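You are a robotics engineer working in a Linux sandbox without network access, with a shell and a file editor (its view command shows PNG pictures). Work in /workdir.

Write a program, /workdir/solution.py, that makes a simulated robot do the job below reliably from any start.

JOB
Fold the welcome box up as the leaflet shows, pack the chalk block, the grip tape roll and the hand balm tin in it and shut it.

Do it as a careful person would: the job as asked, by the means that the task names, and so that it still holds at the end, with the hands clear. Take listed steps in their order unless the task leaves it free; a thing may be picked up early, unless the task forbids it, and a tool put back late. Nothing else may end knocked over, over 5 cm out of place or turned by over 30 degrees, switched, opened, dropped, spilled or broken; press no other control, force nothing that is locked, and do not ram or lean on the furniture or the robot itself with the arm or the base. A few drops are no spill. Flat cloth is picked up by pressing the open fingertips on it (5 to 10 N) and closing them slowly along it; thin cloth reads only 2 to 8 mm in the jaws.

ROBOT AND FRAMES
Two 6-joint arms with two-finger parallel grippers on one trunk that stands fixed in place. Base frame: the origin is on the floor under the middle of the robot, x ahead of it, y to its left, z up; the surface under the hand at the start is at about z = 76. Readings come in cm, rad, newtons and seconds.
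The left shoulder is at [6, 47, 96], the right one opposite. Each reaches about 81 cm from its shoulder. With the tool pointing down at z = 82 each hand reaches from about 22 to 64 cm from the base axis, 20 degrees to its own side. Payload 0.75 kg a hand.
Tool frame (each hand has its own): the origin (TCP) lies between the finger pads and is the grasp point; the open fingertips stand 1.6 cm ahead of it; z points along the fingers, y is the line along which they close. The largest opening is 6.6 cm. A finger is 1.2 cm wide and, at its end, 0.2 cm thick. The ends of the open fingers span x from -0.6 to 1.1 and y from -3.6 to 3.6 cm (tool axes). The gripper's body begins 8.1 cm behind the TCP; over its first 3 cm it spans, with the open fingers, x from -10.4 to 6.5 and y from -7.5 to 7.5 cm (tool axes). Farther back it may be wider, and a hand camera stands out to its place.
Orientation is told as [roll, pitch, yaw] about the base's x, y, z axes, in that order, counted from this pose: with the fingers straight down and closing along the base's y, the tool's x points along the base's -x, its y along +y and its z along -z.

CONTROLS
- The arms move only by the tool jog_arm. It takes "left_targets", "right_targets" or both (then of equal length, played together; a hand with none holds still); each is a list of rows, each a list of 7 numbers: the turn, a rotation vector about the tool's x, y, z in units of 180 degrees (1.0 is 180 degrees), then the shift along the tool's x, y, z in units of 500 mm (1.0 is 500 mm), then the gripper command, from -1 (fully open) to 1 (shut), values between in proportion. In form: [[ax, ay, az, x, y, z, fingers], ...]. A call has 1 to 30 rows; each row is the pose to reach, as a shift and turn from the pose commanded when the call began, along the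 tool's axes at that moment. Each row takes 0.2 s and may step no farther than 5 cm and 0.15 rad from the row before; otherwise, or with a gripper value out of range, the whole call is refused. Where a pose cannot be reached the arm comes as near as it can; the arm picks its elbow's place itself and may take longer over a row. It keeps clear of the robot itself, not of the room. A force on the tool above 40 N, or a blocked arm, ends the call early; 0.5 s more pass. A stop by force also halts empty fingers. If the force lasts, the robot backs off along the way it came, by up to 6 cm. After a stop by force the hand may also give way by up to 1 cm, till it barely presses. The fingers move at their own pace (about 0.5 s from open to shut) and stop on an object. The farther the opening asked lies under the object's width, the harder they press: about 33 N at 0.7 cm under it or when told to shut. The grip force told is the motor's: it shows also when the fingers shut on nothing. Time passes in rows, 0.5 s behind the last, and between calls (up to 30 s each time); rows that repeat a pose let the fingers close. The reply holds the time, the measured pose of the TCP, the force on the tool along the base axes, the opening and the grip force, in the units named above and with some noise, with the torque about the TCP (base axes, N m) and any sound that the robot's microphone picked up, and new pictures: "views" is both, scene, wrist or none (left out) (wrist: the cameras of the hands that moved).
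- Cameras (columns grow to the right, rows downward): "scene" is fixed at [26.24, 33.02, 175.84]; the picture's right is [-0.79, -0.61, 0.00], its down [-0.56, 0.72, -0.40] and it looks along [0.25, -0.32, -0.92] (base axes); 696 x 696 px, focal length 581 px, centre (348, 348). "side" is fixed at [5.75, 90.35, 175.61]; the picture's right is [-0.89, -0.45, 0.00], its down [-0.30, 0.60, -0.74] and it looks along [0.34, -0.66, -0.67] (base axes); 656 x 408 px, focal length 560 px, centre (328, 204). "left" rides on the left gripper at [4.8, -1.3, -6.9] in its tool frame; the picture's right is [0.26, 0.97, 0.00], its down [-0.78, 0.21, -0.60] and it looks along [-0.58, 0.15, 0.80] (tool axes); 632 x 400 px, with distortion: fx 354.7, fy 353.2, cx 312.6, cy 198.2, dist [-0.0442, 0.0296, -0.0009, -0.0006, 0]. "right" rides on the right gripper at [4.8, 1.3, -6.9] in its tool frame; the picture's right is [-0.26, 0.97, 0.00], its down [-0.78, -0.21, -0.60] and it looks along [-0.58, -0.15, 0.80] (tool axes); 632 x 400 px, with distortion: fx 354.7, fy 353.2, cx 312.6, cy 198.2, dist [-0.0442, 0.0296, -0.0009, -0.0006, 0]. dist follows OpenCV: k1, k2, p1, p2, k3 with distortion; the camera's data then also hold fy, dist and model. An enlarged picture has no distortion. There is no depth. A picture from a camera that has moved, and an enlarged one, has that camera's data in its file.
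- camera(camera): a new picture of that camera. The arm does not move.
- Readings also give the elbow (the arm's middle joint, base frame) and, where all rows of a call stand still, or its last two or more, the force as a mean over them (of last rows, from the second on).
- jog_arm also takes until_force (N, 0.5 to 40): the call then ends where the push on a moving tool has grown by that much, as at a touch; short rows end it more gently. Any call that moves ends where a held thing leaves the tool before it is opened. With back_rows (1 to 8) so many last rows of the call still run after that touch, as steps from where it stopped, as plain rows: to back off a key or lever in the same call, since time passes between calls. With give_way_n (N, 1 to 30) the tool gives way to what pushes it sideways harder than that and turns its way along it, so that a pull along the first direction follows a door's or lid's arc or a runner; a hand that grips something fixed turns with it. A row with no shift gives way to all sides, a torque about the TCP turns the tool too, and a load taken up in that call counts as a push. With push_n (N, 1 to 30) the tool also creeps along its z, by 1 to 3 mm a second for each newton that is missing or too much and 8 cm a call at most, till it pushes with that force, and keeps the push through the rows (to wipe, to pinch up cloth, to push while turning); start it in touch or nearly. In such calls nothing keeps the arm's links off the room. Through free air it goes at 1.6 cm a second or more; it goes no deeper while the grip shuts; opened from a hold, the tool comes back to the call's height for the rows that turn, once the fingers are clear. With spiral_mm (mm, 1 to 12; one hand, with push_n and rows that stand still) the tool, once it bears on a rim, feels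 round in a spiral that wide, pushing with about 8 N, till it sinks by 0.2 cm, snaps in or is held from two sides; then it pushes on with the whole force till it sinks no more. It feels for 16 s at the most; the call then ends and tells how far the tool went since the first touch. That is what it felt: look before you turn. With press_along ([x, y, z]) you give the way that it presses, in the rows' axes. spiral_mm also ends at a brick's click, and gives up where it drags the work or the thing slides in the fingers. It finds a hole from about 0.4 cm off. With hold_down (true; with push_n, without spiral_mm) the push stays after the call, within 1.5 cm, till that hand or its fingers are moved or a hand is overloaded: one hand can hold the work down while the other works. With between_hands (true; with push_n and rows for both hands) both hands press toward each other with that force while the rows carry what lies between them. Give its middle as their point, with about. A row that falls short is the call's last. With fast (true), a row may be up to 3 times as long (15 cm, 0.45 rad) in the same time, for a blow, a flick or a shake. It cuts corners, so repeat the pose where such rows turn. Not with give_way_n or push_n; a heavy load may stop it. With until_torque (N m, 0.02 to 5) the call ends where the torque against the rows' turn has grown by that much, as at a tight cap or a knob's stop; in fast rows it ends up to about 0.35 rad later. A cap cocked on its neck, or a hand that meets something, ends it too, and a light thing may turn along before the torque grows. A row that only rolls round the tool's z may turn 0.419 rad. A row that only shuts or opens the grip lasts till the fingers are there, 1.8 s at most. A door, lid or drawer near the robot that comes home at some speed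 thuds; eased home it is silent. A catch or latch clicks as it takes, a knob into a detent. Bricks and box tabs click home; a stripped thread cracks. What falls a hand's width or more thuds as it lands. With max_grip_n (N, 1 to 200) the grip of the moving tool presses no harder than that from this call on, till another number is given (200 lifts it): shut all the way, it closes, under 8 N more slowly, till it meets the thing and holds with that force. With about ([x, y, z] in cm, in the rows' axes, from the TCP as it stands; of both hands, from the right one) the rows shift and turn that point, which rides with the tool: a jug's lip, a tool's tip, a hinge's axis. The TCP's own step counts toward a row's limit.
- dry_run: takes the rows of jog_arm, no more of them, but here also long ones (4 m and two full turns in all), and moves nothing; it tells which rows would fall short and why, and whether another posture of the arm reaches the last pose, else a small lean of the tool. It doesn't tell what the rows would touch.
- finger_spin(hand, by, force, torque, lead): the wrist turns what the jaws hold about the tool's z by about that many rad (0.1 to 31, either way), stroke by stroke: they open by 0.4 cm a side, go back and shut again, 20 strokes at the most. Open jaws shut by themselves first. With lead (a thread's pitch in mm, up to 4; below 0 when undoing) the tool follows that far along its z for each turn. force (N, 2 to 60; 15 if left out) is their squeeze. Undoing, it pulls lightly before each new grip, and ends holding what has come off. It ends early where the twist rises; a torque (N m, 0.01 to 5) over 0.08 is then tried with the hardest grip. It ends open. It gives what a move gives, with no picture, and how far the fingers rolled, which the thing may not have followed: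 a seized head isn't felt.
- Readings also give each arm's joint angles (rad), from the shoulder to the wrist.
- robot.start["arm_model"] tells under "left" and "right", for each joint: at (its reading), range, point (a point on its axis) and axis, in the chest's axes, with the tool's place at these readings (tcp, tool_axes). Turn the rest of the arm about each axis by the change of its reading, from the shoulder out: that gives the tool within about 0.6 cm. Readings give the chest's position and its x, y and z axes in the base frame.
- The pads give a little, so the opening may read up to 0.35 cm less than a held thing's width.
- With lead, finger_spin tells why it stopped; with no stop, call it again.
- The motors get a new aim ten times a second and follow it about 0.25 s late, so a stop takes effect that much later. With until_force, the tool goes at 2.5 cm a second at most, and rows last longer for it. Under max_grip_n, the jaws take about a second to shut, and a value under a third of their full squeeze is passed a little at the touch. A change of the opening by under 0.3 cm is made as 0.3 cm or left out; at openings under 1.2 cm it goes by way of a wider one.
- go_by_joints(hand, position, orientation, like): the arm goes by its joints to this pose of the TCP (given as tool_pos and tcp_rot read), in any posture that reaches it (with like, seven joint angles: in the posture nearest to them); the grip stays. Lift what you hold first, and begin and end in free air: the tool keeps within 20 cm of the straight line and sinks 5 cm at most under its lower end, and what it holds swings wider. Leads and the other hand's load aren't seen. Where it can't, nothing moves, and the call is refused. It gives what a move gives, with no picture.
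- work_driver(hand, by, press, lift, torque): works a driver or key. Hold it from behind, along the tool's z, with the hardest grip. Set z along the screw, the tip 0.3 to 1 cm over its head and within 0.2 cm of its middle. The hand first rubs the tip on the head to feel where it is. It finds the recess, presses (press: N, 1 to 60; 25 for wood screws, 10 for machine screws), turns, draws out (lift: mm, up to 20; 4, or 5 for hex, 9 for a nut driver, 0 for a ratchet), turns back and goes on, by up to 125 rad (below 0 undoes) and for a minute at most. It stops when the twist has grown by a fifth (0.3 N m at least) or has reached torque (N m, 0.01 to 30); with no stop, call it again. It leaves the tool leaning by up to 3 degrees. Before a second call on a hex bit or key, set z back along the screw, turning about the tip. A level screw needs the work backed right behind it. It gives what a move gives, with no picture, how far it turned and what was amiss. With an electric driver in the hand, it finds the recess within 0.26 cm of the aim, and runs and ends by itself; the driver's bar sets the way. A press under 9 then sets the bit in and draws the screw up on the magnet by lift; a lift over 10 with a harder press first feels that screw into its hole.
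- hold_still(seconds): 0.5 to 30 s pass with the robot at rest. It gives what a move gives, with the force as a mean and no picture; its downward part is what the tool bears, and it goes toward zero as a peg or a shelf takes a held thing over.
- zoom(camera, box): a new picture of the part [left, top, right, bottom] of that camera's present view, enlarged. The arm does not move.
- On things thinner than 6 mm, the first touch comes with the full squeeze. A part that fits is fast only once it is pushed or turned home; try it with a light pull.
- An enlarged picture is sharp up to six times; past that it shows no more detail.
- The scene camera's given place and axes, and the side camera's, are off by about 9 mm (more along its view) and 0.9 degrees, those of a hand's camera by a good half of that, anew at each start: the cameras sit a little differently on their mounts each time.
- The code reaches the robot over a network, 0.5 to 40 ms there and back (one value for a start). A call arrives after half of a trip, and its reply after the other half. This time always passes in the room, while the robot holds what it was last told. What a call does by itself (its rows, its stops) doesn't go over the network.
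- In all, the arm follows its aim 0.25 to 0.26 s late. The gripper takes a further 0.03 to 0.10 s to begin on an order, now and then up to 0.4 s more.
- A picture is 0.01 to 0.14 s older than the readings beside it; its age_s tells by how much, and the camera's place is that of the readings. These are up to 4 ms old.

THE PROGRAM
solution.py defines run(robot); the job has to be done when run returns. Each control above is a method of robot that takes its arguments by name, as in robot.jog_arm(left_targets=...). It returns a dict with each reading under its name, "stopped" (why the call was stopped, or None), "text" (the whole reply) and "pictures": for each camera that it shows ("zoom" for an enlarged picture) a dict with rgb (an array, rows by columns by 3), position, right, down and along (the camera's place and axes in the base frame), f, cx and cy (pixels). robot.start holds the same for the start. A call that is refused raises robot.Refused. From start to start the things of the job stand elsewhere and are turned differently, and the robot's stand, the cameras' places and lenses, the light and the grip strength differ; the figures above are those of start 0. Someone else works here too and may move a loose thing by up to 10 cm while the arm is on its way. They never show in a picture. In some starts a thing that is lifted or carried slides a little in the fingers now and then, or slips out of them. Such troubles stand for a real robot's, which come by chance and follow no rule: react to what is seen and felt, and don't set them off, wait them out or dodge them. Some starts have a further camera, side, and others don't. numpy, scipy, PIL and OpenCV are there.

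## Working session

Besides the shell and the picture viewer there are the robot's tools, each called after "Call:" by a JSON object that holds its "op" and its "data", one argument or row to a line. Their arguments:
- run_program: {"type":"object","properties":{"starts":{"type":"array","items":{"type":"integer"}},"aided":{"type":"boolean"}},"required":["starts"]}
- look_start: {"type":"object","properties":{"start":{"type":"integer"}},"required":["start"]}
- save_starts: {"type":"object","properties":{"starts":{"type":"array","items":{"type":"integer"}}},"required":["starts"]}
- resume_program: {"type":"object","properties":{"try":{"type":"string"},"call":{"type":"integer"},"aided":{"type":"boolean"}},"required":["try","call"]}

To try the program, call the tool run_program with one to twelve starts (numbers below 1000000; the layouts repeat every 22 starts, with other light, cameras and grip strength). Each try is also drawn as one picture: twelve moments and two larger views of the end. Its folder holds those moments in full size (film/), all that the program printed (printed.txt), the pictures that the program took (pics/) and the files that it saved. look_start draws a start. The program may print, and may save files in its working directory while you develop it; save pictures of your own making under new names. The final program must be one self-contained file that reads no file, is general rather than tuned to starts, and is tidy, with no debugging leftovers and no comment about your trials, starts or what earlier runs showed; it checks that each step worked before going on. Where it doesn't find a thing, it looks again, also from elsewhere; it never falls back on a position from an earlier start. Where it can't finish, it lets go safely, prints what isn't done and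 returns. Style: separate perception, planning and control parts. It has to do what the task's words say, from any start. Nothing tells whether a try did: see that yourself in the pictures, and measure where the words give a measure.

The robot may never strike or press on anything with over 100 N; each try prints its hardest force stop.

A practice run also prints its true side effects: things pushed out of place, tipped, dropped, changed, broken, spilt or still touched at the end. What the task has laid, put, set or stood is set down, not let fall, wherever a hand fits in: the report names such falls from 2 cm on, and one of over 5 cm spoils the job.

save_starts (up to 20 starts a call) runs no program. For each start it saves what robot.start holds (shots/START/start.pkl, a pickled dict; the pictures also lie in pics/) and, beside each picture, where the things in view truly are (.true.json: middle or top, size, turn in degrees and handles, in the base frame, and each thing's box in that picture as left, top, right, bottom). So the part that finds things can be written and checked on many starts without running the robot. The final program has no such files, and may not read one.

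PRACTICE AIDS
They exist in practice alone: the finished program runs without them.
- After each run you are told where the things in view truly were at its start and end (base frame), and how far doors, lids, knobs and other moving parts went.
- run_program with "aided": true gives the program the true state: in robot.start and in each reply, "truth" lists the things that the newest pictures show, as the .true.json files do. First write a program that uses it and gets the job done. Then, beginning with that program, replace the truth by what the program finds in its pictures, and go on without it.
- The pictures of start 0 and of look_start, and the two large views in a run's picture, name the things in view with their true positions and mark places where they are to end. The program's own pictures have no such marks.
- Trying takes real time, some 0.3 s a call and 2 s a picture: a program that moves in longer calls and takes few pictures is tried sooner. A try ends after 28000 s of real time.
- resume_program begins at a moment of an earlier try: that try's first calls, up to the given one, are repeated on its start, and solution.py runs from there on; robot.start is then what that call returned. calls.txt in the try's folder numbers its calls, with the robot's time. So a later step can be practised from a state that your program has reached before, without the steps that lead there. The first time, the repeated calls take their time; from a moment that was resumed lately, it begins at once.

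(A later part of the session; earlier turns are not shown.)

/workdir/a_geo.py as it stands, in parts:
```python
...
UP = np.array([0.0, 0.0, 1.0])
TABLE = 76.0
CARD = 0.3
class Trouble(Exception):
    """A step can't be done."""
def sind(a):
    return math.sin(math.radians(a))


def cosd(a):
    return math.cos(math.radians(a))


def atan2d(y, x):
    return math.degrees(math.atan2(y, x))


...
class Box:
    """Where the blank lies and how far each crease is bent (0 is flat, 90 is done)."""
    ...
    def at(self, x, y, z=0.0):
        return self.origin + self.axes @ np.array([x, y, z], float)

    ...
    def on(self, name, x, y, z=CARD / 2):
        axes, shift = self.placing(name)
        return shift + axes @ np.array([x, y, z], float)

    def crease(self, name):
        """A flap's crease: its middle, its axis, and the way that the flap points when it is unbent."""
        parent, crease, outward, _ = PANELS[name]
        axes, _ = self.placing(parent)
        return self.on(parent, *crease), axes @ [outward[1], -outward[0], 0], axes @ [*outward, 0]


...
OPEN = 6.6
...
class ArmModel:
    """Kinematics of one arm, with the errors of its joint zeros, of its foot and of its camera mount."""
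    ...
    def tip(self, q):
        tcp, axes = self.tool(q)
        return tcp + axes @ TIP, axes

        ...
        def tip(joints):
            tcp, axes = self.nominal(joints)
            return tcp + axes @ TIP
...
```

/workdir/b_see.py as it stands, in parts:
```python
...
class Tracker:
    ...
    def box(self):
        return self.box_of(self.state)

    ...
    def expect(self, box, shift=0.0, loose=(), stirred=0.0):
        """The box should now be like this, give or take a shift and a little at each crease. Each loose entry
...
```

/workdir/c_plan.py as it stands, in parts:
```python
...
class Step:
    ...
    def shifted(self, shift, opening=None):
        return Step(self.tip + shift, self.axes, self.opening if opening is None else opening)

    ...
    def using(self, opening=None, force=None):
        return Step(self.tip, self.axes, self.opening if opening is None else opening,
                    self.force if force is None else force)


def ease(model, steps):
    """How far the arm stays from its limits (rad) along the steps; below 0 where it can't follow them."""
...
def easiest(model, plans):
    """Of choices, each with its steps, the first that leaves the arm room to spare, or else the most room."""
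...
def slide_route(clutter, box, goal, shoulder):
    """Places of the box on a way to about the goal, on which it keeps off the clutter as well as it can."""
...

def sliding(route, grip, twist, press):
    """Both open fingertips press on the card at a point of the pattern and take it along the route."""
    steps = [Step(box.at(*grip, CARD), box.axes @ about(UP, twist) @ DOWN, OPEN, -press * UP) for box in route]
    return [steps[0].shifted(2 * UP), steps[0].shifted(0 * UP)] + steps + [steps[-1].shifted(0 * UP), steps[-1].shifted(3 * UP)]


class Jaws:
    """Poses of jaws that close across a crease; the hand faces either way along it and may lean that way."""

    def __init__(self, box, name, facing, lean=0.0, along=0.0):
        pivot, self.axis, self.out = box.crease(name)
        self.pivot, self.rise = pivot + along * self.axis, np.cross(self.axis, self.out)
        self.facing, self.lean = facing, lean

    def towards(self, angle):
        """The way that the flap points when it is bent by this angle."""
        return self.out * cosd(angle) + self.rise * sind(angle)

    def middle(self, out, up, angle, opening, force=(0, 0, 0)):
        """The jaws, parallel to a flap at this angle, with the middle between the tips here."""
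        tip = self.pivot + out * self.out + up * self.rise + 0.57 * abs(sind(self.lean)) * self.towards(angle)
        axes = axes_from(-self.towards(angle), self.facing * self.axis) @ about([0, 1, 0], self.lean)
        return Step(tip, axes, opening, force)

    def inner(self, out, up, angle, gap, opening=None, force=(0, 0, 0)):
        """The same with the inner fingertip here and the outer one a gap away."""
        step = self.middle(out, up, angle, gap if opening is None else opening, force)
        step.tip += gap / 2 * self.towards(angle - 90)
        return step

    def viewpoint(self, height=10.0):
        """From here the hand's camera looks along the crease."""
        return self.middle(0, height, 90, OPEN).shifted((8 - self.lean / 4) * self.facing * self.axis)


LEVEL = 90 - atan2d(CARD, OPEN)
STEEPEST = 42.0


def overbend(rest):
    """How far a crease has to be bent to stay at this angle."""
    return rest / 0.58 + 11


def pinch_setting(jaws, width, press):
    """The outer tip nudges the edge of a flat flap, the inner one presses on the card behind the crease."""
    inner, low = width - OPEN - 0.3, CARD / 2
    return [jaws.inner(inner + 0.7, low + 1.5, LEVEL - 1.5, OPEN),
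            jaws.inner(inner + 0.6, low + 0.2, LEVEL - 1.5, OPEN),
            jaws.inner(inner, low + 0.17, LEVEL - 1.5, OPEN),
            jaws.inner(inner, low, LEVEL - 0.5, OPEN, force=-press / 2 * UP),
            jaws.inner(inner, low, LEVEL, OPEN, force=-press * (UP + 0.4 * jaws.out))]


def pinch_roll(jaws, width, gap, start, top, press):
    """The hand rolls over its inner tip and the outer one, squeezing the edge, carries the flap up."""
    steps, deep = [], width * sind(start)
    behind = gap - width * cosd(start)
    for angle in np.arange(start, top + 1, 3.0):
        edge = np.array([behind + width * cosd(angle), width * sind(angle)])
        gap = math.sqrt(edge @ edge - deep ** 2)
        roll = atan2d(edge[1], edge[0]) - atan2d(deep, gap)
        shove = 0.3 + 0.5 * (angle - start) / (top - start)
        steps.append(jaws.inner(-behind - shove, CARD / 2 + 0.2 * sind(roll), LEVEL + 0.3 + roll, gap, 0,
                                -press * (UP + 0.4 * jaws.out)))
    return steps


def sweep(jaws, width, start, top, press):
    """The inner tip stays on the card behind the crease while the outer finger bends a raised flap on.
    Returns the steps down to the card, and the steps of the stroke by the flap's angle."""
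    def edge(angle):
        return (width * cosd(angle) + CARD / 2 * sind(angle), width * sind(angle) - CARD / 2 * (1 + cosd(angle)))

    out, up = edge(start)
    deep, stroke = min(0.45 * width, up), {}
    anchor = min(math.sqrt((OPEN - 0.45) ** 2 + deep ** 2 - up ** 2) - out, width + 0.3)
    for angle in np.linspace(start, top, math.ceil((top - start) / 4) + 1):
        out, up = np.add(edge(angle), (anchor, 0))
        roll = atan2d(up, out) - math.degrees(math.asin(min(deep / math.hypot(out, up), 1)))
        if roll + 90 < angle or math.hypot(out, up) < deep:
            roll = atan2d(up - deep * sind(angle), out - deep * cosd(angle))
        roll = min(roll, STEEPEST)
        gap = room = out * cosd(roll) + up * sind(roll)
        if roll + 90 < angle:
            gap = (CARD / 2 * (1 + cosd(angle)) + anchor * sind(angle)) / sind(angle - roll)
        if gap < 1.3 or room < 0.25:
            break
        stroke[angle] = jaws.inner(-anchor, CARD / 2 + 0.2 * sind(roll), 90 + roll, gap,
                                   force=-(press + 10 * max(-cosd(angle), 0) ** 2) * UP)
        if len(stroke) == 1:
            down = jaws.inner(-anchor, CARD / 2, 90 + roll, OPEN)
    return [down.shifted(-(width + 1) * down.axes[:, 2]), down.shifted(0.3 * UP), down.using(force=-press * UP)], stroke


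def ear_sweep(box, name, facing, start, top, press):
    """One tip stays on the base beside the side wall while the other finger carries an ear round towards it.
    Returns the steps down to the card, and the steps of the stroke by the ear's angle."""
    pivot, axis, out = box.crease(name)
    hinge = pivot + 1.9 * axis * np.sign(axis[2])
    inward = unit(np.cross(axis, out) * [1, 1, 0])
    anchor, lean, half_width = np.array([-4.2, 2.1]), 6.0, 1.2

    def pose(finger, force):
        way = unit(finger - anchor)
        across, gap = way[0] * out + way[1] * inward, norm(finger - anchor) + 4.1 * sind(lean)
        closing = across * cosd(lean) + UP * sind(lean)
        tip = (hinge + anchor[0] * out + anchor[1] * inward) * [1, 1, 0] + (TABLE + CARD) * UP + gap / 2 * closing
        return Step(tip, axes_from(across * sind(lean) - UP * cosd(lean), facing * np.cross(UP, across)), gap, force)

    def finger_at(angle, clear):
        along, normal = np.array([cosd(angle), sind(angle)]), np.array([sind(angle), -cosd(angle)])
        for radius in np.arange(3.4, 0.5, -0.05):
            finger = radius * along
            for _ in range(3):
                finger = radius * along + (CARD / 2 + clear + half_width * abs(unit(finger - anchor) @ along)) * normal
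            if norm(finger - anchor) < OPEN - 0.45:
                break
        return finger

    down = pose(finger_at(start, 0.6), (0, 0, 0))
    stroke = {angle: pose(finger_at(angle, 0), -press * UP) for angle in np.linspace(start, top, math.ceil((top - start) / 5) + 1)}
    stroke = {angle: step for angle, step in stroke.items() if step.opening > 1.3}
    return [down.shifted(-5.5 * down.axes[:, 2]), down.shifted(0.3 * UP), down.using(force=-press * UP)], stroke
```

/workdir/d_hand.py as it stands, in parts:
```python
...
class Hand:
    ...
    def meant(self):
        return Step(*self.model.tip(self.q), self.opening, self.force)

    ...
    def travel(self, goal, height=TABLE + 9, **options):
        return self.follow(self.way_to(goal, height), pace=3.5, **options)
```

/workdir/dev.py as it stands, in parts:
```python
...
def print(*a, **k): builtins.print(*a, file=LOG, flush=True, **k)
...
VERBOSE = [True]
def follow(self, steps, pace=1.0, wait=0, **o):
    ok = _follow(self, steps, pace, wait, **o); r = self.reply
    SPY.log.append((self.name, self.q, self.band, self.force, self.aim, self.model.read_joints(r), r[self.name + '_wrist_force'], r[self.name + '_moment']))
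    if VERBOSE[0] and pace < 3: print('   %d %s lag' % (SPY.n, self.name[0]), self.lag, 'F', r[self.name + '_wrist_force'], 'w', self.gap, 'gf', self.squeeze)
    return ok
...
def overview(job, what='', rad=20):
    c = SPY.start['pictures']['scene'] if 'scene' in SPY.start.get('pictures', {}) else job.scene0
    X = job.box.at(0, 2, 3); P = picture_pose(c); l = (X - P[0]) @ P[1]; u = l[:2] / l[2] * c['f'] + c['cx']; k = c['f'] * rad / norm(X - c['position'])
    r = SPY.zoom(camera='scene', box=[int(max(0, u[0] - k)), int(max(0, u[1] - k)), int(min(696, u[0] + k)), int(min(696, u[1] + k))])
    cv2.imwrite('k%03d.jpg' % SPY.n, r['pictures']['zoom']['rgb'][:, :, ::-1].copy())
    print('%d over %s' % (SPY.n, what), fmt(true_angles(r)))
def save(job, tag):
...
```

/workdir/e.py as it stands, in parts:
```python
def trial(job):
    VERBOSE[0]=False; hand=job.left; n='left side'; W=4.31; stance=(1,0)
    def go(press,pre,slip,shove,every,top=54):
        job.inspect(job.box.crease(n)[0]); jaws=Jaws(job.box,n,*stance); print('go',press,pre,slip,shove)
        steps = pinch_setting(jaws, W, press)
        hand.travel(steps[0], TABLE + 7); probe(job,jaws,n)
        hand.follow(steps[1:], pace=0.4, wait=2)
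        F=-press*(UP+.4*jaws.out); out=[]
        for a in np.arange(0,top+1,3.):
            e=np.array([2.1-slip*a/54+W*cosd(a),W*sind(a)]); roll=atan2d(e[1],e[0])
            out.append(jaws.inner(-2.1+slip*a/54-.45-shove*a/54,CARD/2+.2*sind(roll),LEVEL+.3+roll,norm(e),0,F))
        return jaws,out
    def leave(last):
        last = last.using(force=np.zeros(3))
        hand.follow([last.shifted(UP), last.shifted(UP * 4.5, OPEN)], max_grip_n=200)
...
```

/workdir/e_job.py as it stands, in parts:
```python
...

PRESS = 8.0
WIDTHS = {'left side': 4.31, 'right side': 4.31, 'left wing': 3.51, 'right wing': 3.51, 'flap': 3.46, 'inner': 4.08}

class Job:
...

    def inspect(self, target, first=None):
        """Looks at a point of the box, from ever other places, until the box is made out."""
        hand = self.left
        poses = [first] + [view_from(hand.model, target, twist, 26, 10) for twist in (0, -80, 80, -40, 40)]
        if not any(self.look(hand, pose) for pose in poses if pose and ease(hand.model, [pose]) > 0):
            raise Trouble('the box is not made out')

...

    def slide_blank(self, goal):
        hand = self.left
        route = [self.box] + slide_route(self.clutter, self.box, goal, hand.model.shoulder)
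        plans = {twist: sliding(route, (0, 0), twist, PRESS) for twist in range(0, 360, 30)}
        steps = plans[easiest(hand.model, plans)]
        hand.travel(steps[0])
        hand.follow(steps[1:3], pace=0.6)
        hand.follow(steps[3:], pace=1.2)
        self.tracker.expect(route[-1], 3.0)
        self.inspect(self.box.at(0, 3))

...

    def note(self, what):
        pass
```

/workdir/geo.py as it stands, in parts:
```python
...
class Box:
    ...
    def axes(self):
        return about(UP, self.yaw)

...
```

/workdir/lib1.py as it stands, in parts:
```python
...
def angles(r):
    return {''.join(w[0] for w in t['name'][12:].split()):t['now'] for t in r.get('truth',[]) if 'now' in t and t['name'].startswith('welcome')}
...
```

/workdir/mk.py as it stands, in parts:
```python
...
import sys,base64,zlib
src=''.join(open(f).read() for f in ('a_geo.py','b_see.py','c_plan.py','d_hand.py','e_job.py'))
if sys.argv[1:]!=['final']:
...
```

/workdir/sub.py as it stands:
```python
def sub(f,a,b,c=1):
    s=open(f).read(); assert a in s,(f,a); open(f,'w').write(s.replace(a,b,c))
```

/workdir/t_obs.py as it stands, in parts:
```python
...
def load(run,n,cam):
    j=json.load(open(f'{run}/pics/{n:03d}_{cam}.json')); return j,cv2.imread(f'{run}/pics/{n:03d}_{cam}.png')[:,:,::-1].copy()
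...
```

```bash
cd /workdir && cut -c1-110 runs/033_start0/log.txt
```

```text
26 t67 see left ok [134 192] [ 40.6  31.4 -51.1]  | true [39.7, 31.5] -51.0  
go 16 0.4 0 0.6
  28  A -1.72 1.92 B 4.85 1.46 tl 0.0 w 6.59/6.60 gf 0.1 Fz 6 box 0.0 
  31  A -2.67 0.22 B 3.88 -0.05 tl 0.3 w 6.55/0.00 gf 8.6 Fz 31 box -0.3 
  33 6 A -3.17 0.24 B 3.31 0.32 tl -1.1 w 6.48/0.00 gf 5.5 Fz 20 box -0.8 ls=5
  35 12 A -3.33 0.26 B 3.06 0.81 tl -0.9 w 6.41/0.00 gf 9.5 Fz 21 box -1.0 ls=11
  37 18 A -3.46 0.28 B 2.88 1.22 tl -1.4 w 6.41/0.00 gf 8.1 Fz 21 box -1.1 ls=17
  39 24 A -3.57 0.29 B 2.62 1.63 tl -1.7 w 6.34/0.00 gf 5.8 Fz 21 box -1.3 ls=22
  41 30 A -3.64 0.29 B 2.33 2.07 tl -1.4 w 6.23/0.00 gf 8.8 Fz 23 box -1.3 ls=29
  43 36 A -3.69 0.30 B 2.08 2.45 tl -1.7 w 6.16/0.00 gf 5.7 Fz 27 box -1.4 ls=35
  45 42 A -3.78 0.31 B 1.72 2.84 tl -1.5 w 6.05/0.00 gf 6.7 Fz 27 box -1.5 ls=42
  47 48 A -3.80 0.32 B 1.37 3.18 tl -1.5 w 5.90/0.00 gf 7.7 Fz 29 box -1.5 ls=48
  49 54 A -3.81 0.37 B 0.98 3.49 tl -1.6 w 5.72/0.00 gf 9.2 Fz 29 box -1.5 ls=54
  51 60 A -3.88 0.36 B 0.56 3.74 tl -1.7 w 5.58/0.00 gf 8.9 Fz 30 box -1.5 ls=61
  >> 52 stopped in row 2 (left hand): the held thing left the tool; the commanded pose is now the measured one
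54 t104 see left ok [167 215] [ 43.7  28.4 -47.7] ls=28 | true [42.9, 28.5] -48.0  ls=28
== SAVED 54 p1
  56  A -2.53 6.23 B 4.06 6.11 tl -1.0 w 6.59/6.60 gf 0.1 Fz 5 box 0.0 ls=28
  59  A -2.00 0.26 B 4.48 0.28 tl 0.1 w 6.48/6.60 gf 0.1 Fz 26 box 0.0 ls=28
  61  A -1.98 0.26 B 3.78 0.28 tl 0.3 w 5.76/5.65 gf 0.1 Fz 20 box 0.0 ls=28
  63 40 A -1.99 0.29 B 3.44 1.00 tl 0.0 w 5.47/5.45 gf 0.6 Fz 18 box 0.0 ls=37
  65 52 A -1.98 0.31 B 3.07 1.65 tl 0.2 w 5.22/5.20 gf 3.0 Fz 20 box 0.0 ls=49
  67 63 A -2.02 0.35 B 2.59 2.21 tl -0.1 w 4.97/4.88 gf 1.7 Fz 22 box 0.0 ls=60
  69 75 A -2.08 0.38 B 1.96 2.65 tl 0.0 w 4.64/4.52 gf 4.9 Fz 23 box -0.1 ls=72
  71 87 A -2.12 0.38 B 1.22 2.82 tl -0.5 w 4.14/4.22 gf 0.2 Fz 23 box -0.1 ls=85
  73 99 A -2.27 0.39 B 0.51 2.85 tl -0.6 w 3.71/3.89 gf 0.1 Fz 26 box -0.2 ls=96
  75 111 A -2.18 0.39 B 0.08 2.39 tl -0.4 w 3.02/3.30 gf 0.1 Fz 29 box -0.6 ls=100
  77 122 A -2.18 0.38 B -0.54 1.84 tl -0.5 w 2.20/2.45 gf 0.0 Fz 32 box -0.6 ls=112
  >> 78 stopped in row 3 (left hand): the force on the tool passed its limit at 40 N (the readings are from af
```

```bash
cd /workdir
python3 - <<'E'
from sub import sub
s=open('c_plan.py').read()
a=s.index('def sliding('); b=s.index('class Jaws:')
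s=s[:a]+s[b:]
a=s.index('    def viewpoint('); b=s.index('def ear_sweep(')
s=s[:a].rstrip('\n')+'''


LEVEL = 90 - atan2d(CARD, OPEN)
STEEPEST, FIRM, LIGHT = 43.0, 15.0, 8.0


def overbend(rest):
    """How far a crease has to be bent to stay at this angle."""
    return rest / 0.58 + 11


def pinch(jaws, width, start=0.0, top=57.0):
    """The jaws squeeze a flat flap between its edge and the card behind the crease, and roll over the inner tip.
    Returns the steps down to the card, and the steps of the stroke by the flap's angle."""
    behind, deep, low = OPEN - 0.15 - width * cosd(start), width * sind(start), CARD / 2
    push, inner, stroke = -FIRM * (UP + 0.25 * jaws.out), -behind - 0.45, {}
    for angle in np.arange(start, top + 1, 3.0):
        out, up = behind + width * cosd(angle), width * sind(angle)
        gap = math.sqrt(out ** 2 + up ** 2 - deep ** 2)
        roll = atan2d(up, out) - atan2d(deep, gap)
        stroke[angle] = jaws.inner(inner - 0.01 * (angle - start), low + 0.2 * sind(roll), LEVEL + 0.3 + roll, gap, 0, push)
    return [jaws.inner(inner + 0.8, low + 1.5, LEVEL - 1.5, OPEN), jaws.inner(inner + 0.7, low + 0.2, LEVEL - 1.5, OPEN),
            jaws.inner(inner, low + 0.17, LEVEL - 1.5, OPEN), jaws.inner(inner, low, LEVEL - 0.5, OPEN, force=push / 2),
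            jaws.inner(inner, low, LEVEL, OPEN, force=push)], stroke


def sweep(jaws, width, start, top):
    """The inner tip stays on the card behind the crease while the outer finger bends a raised flap on.
    Returns the steps down to the card, and the steps of the stroke by the flap's angle."""
    def edge(angle):
        return (width * cosd(angle) + CARD / 2 * sind(angle), width * sind(angle) - CARD / 2 * (1 + cosd(angle)))

    out, up = edge(start)
    deep, stroke = min(0.45 * width, up), {}
    anchor = min(math.sqrt((OPEN - 0.45) ** 2 + deep ** 2 - up ** 2) - out, width + 0.3)
    for angle in np.linspace(start, top, math.ceil((top - start) / 4) + 1):
        out, up = np.add(edge(angle), (anchor, 0))
        rolling = atan2d(up, out) - math.degrees(math.asin(min(deep / math.hypot(out, up), 1)))
        if rolling + 90 < angle or math.hypot(out, up) < deep:
            rolling = atan2d(up - deep * sind(angle), out - deep * cosd(angle))
        roll = min(rolling, STEEPEST)
        gap = room = out * cosd(roll) + up * sind(roll)
        if roll + 90 < angle:
            gap = (CARD / 2 * (1 + cosd(angle)) + anchor * sind(angle)) / sind(angle - roll)
        if gap < 1.3 or room < 0.25 or (rolling > STEEPEST and angle - roll < 62):
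            break
        wedged = np.clip((70 - angle + roll) / 30, 0, 1)
        press = LIGHT + (FIRM - LIGHT) * max(wedged, max(-cosd(angle), 0) ** 2)
        stroke[angle] = jaws.inner(-anchor, CARD / 2 + 0.2 * sind(roll), 90 + roll, gap, gap - 0.5 * wedged, -press * UP)
        if len(stroke) == 1:
            down = jaws.inner(-anchor, CARD / 2, 90 + roll, OPEN, force=-press * UP)
    return [down.shifted(-(width + 1) * down.axes[:, 2]), down.shifted(0.3 * UP), down], stroke


def towing(route, name, facing):
    """The jaws shut on an upright wall and take the box along the route."""
    held = [Jaws(box, name, facing).middle(0, 1.2, 90, 0) for box in route]
    return [held[0].shifted(5 * UP, 4.0), held[0].using(4.0)], held, [held[-1].using(3.0), held[-1].shifted(5 * UP, 3.0)]


'''+s[b:]
s=s.replace("def ear_sweep(box, name, facing, start, top, press):","def ear_sweep(box, name, facing, start, top):").replace("-press * UP) for angle in np.linspace(start, top, math.ceil((top - start) / 5)","-LIGHT * UP) for angle in np.linspace(start, top, math.ceil((top - start) / 5)").replace("down.using(force=-press * UP)], stroke","down.using(force=-LIGHT * UP)], stroke")
open('c_plan.py','w').write(s)
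s=open('e_job.py').read()
a=s.index('    def slide_blank('); b=s.index('    def note(')
s=s[:a]+'''    def tow(self, name, goal):
        hand = self.left
        route = [self.box] + slide_route(self.clutter, self.box, goal, hand.model.shoulder)
        plans = {facing: towing(route, name, facing) for facing in (1, -1)}
        setting, held, leaving = plans[easiest(hand.model, {facing: plan[1] for facing, plan in plans.items()})]
        hand.travel(setting[0])
        hand.follow(setting[1:], pace=1.5)
        hand.follow(held[:1], wait=3, max_grip_n=20)
        hand.follow(held[1:], pace=1.5)
        hand.follow(leaving[:1], wait=2)
        hand.follow(leaving[1:], pace=2)
        self.tracker.expect(route[-1], 1.5, stirred=2.0)
        self.inspect(self.box.at(0, 3))

    def stance(self, name, width):
        """Which way the hand faces and leans to fold a flap."""
        stances = [(facing, lean) for lean in (0, -12, 12, -24, 24) for facing in (1, -1)]
        return easiest(self.left.model, {stance: sweep(Jaws(self.box, name, *stance), width, 26, 150)[1].values()
                                         for stance in stances})

    def pinch_up(self, setting, stroke):
        hand = self.left
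        hand.travel(setting[0], TABLE + 7)
        if hand.follow(setting[1:], pace=0.4, wait=1):
            hand.follow([hand.meant.using(0)], wait=5, max_grip_n=8)
            hand.follow(stroke.values())
        self.note('pinched')
        here = hand.actual
        hand.follow([here.shifted(0.7 * UP, OPEN), here.shifted(5 * UP, OPEN)], max_grip_n=200)

    def stroke(self, setting, stroke):
        """Sets a tip down, bends a flap, and comes back as far as the flap springs back."""
        hand, steps = self.left, list(stroke.values())
        hand.travel(setting[0], TABLE + 7)
        whole = (hand.follow(setting[1:2], pace=1.5) and hand.follow(setting[2:] + steps[:1], pace=0.5, wait=2, max_grip_n=8)
                 and hand.follow([step for angle, step in stroke.items() if angle < 100] or steps[:1], pace=0.5)
                 and hand.follow([step for angle, step in stroke.items() if angle >= 100] or steps[-1:], pace=0.5, wait=1,
                                 max_grip_n=20))
        self.note('bent to %.0f' % max(stroke))
        back = [step.using(force=step.force / 2) for angle, step in reversed(stroke.items()) if overbend(angle + 14) > max(stroke)]
        last = back[-1].using(min(back[-1].opening + 0.6, OPEN), np.zeros(3))
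        hand.follow(back[::2] * whole + [last, last.shifted(-6 * last.axes[:, 2])], pace=1.0)

    def fold_flap(self, name, least, goal):
        width = WIDTHS[name]
        for _ in range(9):
            rest = self.box.angles[name]
            if rest >= least:
                return
            jaws = Jaws(self.box, name, *self.stance(name, width))
            if rest < 8:
                self.pinch_up(*pinch(jaws, width, max(rest, 0)))
            else:
                self.stroke(*sweep(jaws, width, rest, min(overbend(goal), 176)))
            self.tracker.expect(self.box, 1.0, [((name,), 0, 110)], 1.0)
            self.inspect(jaws.pivot - 3 * jaws.out)
        raise Trouble('the %s does not stay up' % name)

    def fold_ear(self, name, least):
        hand = self.left
        for _ in range(3):
            plans = {facing: ear_sweep(self.box, name, facing, self.box.angles[name], 145) for facing in (1, -1)}
            self.stroke(*plans[easiest(hand.model, {facing: plan[1].values() for facing, plan in plans.items()})])
            self.tracker.expect(self.box, 1.0, [((name,), 0, 110)], 2.0)
            self.inspect(self.box.crease(name)[0])
            if self.box.angles[name] >= least:
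                return
        raise Trouble('the %s does not stay in' % name)

'''+s[b:]
s=s.replace("PRESS = 8.0\n","")
s=s.replace('''    def inspect(self, target, first=None):''','''    def inspect(self, target):''').replace("poses = [first] + [view_from","poses = [view_from").replace("for pose in poses if pose and ease(hand.model, [pose]) > 0","for pose in poses if pose")
open('e_job.py','w').write(s)
open('e.py','w').write('''def trial(job):
    VERBOSE[0]=False
    job.fold_flap('left side',84,90); save(job,'ls')
    job.tow('left side',Box(43,32,0)); save(job,'towed')
    job.fold_flap('right side',84,90); save(job,'rs')
    job.fold_ear('left front ear',65); save(job,'ear'); overview(job)
''')
E
cat > t_plan.py <<'E'
exec(''.join(open(f).read() for f in ('a_geo.py','b_see.py','c_plan.py')))
import pickle,json
np.set_printoptions(precision=2,suppress=True,linewidth=170)
start=pickle.load(open('shots/0/start.pkl','rb')); m=ArmModel('left',start)
def show(st): print(' '.join('%.0f:%.0f/%.1f/%.0f'%(a,math.degrees(math.acos(-s.axes[2,2])),s.opening,-s.force[2]) for a,s in list(st.items())[::4]+list(st.items())[-1:]))
for W,r in ((4.31,10),(4.31,26),(4.31,48),(4.31,80),(3.5,26),(3.5,80)): show(sweep(Jaws(Box(43,32,0),'left side',1),W,r,170)[1])
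for st in range(22):
    T=[t for t in json.load(open(f'shots/{st}/pics/000_scene.true.json'))['things'] if t['name']=='welcome box'][0]; b=Box(*T['centre'][:2],T['yaw'])
    print(st,[round(float(max(ease(m,sweep(Jaws(b,'left side',f,l),4.3,26,150)[1].values()) for f in (1,-1))),2) for l in (0,-12,12,-24,24)],end='; ')
E
python3 t_plan.py; python3 mk.py runs/030_start0 24
```

```text
10:0/5.6/15 26:11/5.5/15 42:22/5.3/15 58:34/5.0/15 70:43/4.7/15
26:0/5.6/15 42:10/5.4/15 58:20/5.0/15 74:31/4.6/14 90:41/4.2/13 90:41/4.2/13
48:10/5.6/15 64:19/5.3/14 79:27/4.8/12 95:35/4.3/10 111:43/3.6/9 127:43/2.5/11 142:43/1.7/12 150:43/1.4/13
80:22/6.0/11 96:27/5.3/8 111:32/4.3/9 127:33/3.3/11 143:31/2.7/12 158:24/2.1/14 166:17/1.9/15
26:0/5.6/15 42:8/5.4/15 58:16/5.0/15 74:24/4.7/13 90:31/4.2/11 106:38/3.6/9 122:43/2.9/10 138:43/2.0/12 154:43/1.4/14 154:43/1.4/14
80:19/5.2/10 96:24/4.7/8 111:28/3.8/9 127:28/3.1/11 143:26/2.6/12 158:19/2.2/14 170:10/2.0/15
0 [0.16, 0.19, 0.19, 0.21, 0.22]; 1 [0.07, 0.09, 0.09, 0.11, 0.11]; 2 [0.23, 0.29, 0.29, 0.34, 0.34]; 3 [0.59, 0.28, 0.5, -0.01, 0.36]; 4 [0.11, 0.16, 0.16, 0.2, 0.2]; 5 [0.41, 0.42, 0.41, 0.22, 0.21]; 6 [0.29, 0.31, 0.32, 0.33, 0.33]; 7 [0.37, 0.44, 0.44, 0.27, 0.26]; 8 [0.42, 0.42, 0.41, 0.28, 0.28]; 9 [0.02, 0.04, 0.04, 0.06, 0.06]; 10 [0.2, 0.22, 0.22, 0.23, 0.23]; 11 [0.33, 0.45, 0.17, 0.2, 0.19]; 12 [0.28, 0.29, 0.29, 0.3, 0.3]; 13 [0.11, 0.2, 0.21, 0.27, 0.28]; 14 [0.23, 0.34, 0.35, 0.28, 0.27]; 15 [0.23, 0.26, 0.26, 0.28, 0.28]; 16 [0.27, 0.33, 0.34, 0.38, 0.39]; 17 [0.24, 0.25, 0.25, 0.26, 0.26]; 18 [0.29, 0.32, 0.32, 0.34, 0.34]; 19 [0.49, 0.39, 0.38, 0.08, 0.25]; 20 [0.23, 0.34, 0.35, 0.28, 0.27]; 21 [0.49, 0.36, 0.39, 0.14, 0.27]; 
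```

```bash
cd /workdir && wc -l *.py && cat e.py && cat e_job.py
```

```text
   287 a_geo.py
   354 b_see.py
   292 b_see_old.py
   190 c_plan.py
    32 cal0.py
   113 d_hand.py
    96 dev.py
     6 e.py
   124 e_job.py
    68 fit0.py
    51 fitarm.py
   108 geo.py
    85 lib0.py
   127 lib1.py
     8 mk.py
    17 montage.py
    12 plot.py
    19 rect.py
  1173 solution.py
     2 sub.py
     6 t_find.py
     7 t_obs.py
     9 t_plan.py
    18 t_see.py
    11 top.py
  3215 total
def trial(job):
    VERBOSE[0]=False
    job.fold_flap('left side',84,90); save(job,'ls')
    job.tow('left side',Box(43,32,0)); save(job,'towed')
    job.fold_flap('right side',84,90); save(job,'rs')
    job.fold_ear('left front ear',65); save(job,'ear'); overview(job)

# ----------------------------------------------------------------------------------------------
# Control: the job
# ----------------------------------------------------------------------------------------------

WIDTHS = {'left side': 4.31, 'right side': 4.31, 'left wing': 3.51, 'right wing': 3.51, 'flap': 3.46, 'inner': 4.08}


class Job:
    def __init__(self, robot):
        self.robot = robot
        self.left, self.right = Hand(robot, 'left'), Hand(robot, 'right')
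        self.tracker = self.clutter = None

    @property
    def box(self):
        return self.tracker.box

    def park(self):
        for hand in (self.left, self.right):
            side = hand.model.side
            hand.place_by_joints(np.array([25.0, -72 * side, 106]), about(UP, -45 * side) @ DOWN)

    def view(self, camera, reply=None):
        return self.tracker.view_of(camera, self.robot.camera(camera=camera)['pictures'][camera], reply)

    def look(self, hand, pose=None, height=TABLE + 9):
        """Takes a picture with a hand's camera, from a pose if one is given; tells whether the box was made out."""
        if pose is not None:
            hand.travel(pose, height, wait=1)
        return self.tracker.observe(self.view(hand.name, hand.reply))

    def inspect(self, target):
        """Looks at a point of the box, from ever other places, until the box is made out."""
        hand = self.left
        poses = [view_from(hand.model, target, twist, 26, 10) for twist in (0, -80, 80, -40, 40)]
        if not any(self.look(hand, pose) for pose in poses if pose):
            raise Trouble('the box is not made out')

    def survey(self):
        self.park()
        self.tracker = Tracker({'left': self.left.model, 'right': self.right.model}, Box(45, 20, 0))
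        view = self.view('scene')
        self.tracker.expect(TableMap(view, view.given).find(self.box, np.arange(-180, 180, 4.0)))
        self.tracker.observe(view)
        self.clutter = TableMap(view, self.tracker.pose_of(view)).clutter(self.box)

    def calibrate(self, views):
        for twist, lean, roll in views:
            pose = view_from(self.left.model, self.box.at(0, 3), twist, 24, lean, roll)
            if pose:
                self.look(self.left, pose, TABLE + 12)

    def tow(self, name, goal):
        hand = self.left
        route = [self.box] + slide_route(self.clutter, self.box, goal, hand.model.shoulder)
        plans = {facing: towing(route, name, facing) for facing in (1, -1)}
        setting, held, leaving = plans[easiest(hand.model, {facing: plan[1] for facing, plan in plans.items()})]
        hand.travel(setting[0])
        hand.follow(setting[1:], pace=1.5)
        hand.follow(held[:1], wait=3, max_grip_n=20)
        hand.follow(held[1:], pace=1.5)
        hand.follow(leaving[:1], wait=2)
        hand.follow(leaving[1:], pace=2)
        self.tracker.expect(route[-1], 1.5, stirred=2.0)
        self.inspect(self.box.at(0, 3))

    def stance(self, name, width):
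        """Which way the hand faces and leans to fold a flap."""
        stances = [(facing, lean) for lean in (0, -12, 12, -24, 24) for facing in (1, -1)]
        return easiest(self.left.model, {stance: sweep(Jaws(self.box, name, *stance), width, 26, 150)[1].values()
                                         for stance in stances})

    def pinch_up(self, setting, stroke):
        hand = self.left
        hand.travel(setting[0], TABLE + 7)
        if hand.follow(setting[1:], pace=0.4, wait=1):
            hand.follow([hand.meant.using(0)], wait=5, max_grip_n=8)
            hand.follow(stroke.values())
        self.note('pinched')
        here = hand.actual
        hand.follow([here.shifted(0.7 * UP, OPEN), here.shifted(5 * UP, OPEN)], max_grip_n=200)

    def stroke(self, setting, stroke):
        """Sets a tip down, bends a flap, and comes back as far as the flap springs back."""
        hand, steps = self.left, list(stroke.values())
        hand.travel(setting[0], TABLE + 7)
        whole = (hand.follow(setting[1:2], pace=1.5) and hand.follow(setting[2:] + steps[:1], pace=0.5, wait=2, max_grip_n=8)
                 and hand.follow([step for angle, step in stroke.items() if angle < 100] or steps[:1], pace=0.5)
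                 and hand.follow([step for angle, step in stroke.items() if angle >= 100] or steps[-1:], pace=0.5, wait=1,
                                 max_grip_n=20))
        self.note('bent to %.0f' % max(stroke))
        back = [step.using(force=step.force / 2) for angle, step in reversed(stroke.items()) if overbend(angle + 14) > max(stroke)]
        last = back[-1].using(min(back[-1].opening + 0.6, OPEN), np.zeros(3))
        hand.follow(back[::2] * whole + [last, last.shifted(-6 * last.axes[:, 2])], pace=1.0)

    def fold_flap(self, name, least, goal):
        width = WIDTHS[name]
        for _ in range(9):
            rest = self.box.angles[name]
            if rest >= least:
                return
            jaws = Jaws(self.box, name, *self.stance(name, width))
            if rest < 8:
                self.pinch_up(*pinch(jaws, width, max(rest, 0)))
            else:
                self.stroke(*sweep(jaws, width, rest, min(overbend(goal), 176)))
            self.tracker.expect(self.box, 1.0, [((name,), 0, 110)], 1.0)
            self.inspect(jaws.pivot - 3 * jaws.out)
        raise Trouble('the %s does not stay up' % name)

    def fold_ear(self, name, least):
        hand = self.left
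        for _ in range(3):
            plans = {facing: ear_sweep(self.box, name, facing, self.box.angles[name], 145) for facing in (1, -1)}
            self.stroke(*plans[easiest(hand.model, {facing: plan[1].values() for facing, plan in plans.items()})])
            self.tracker.expect(self.box, 1.0, [((name,), 0, 110)], 2.0)
            self.inspect(self.box.crease(name)[0])
            if self.box.angles[name] >= least:
                return
        raise Trouble('the %s does not stay in' % name)

    def note(self, what):
        pass
```

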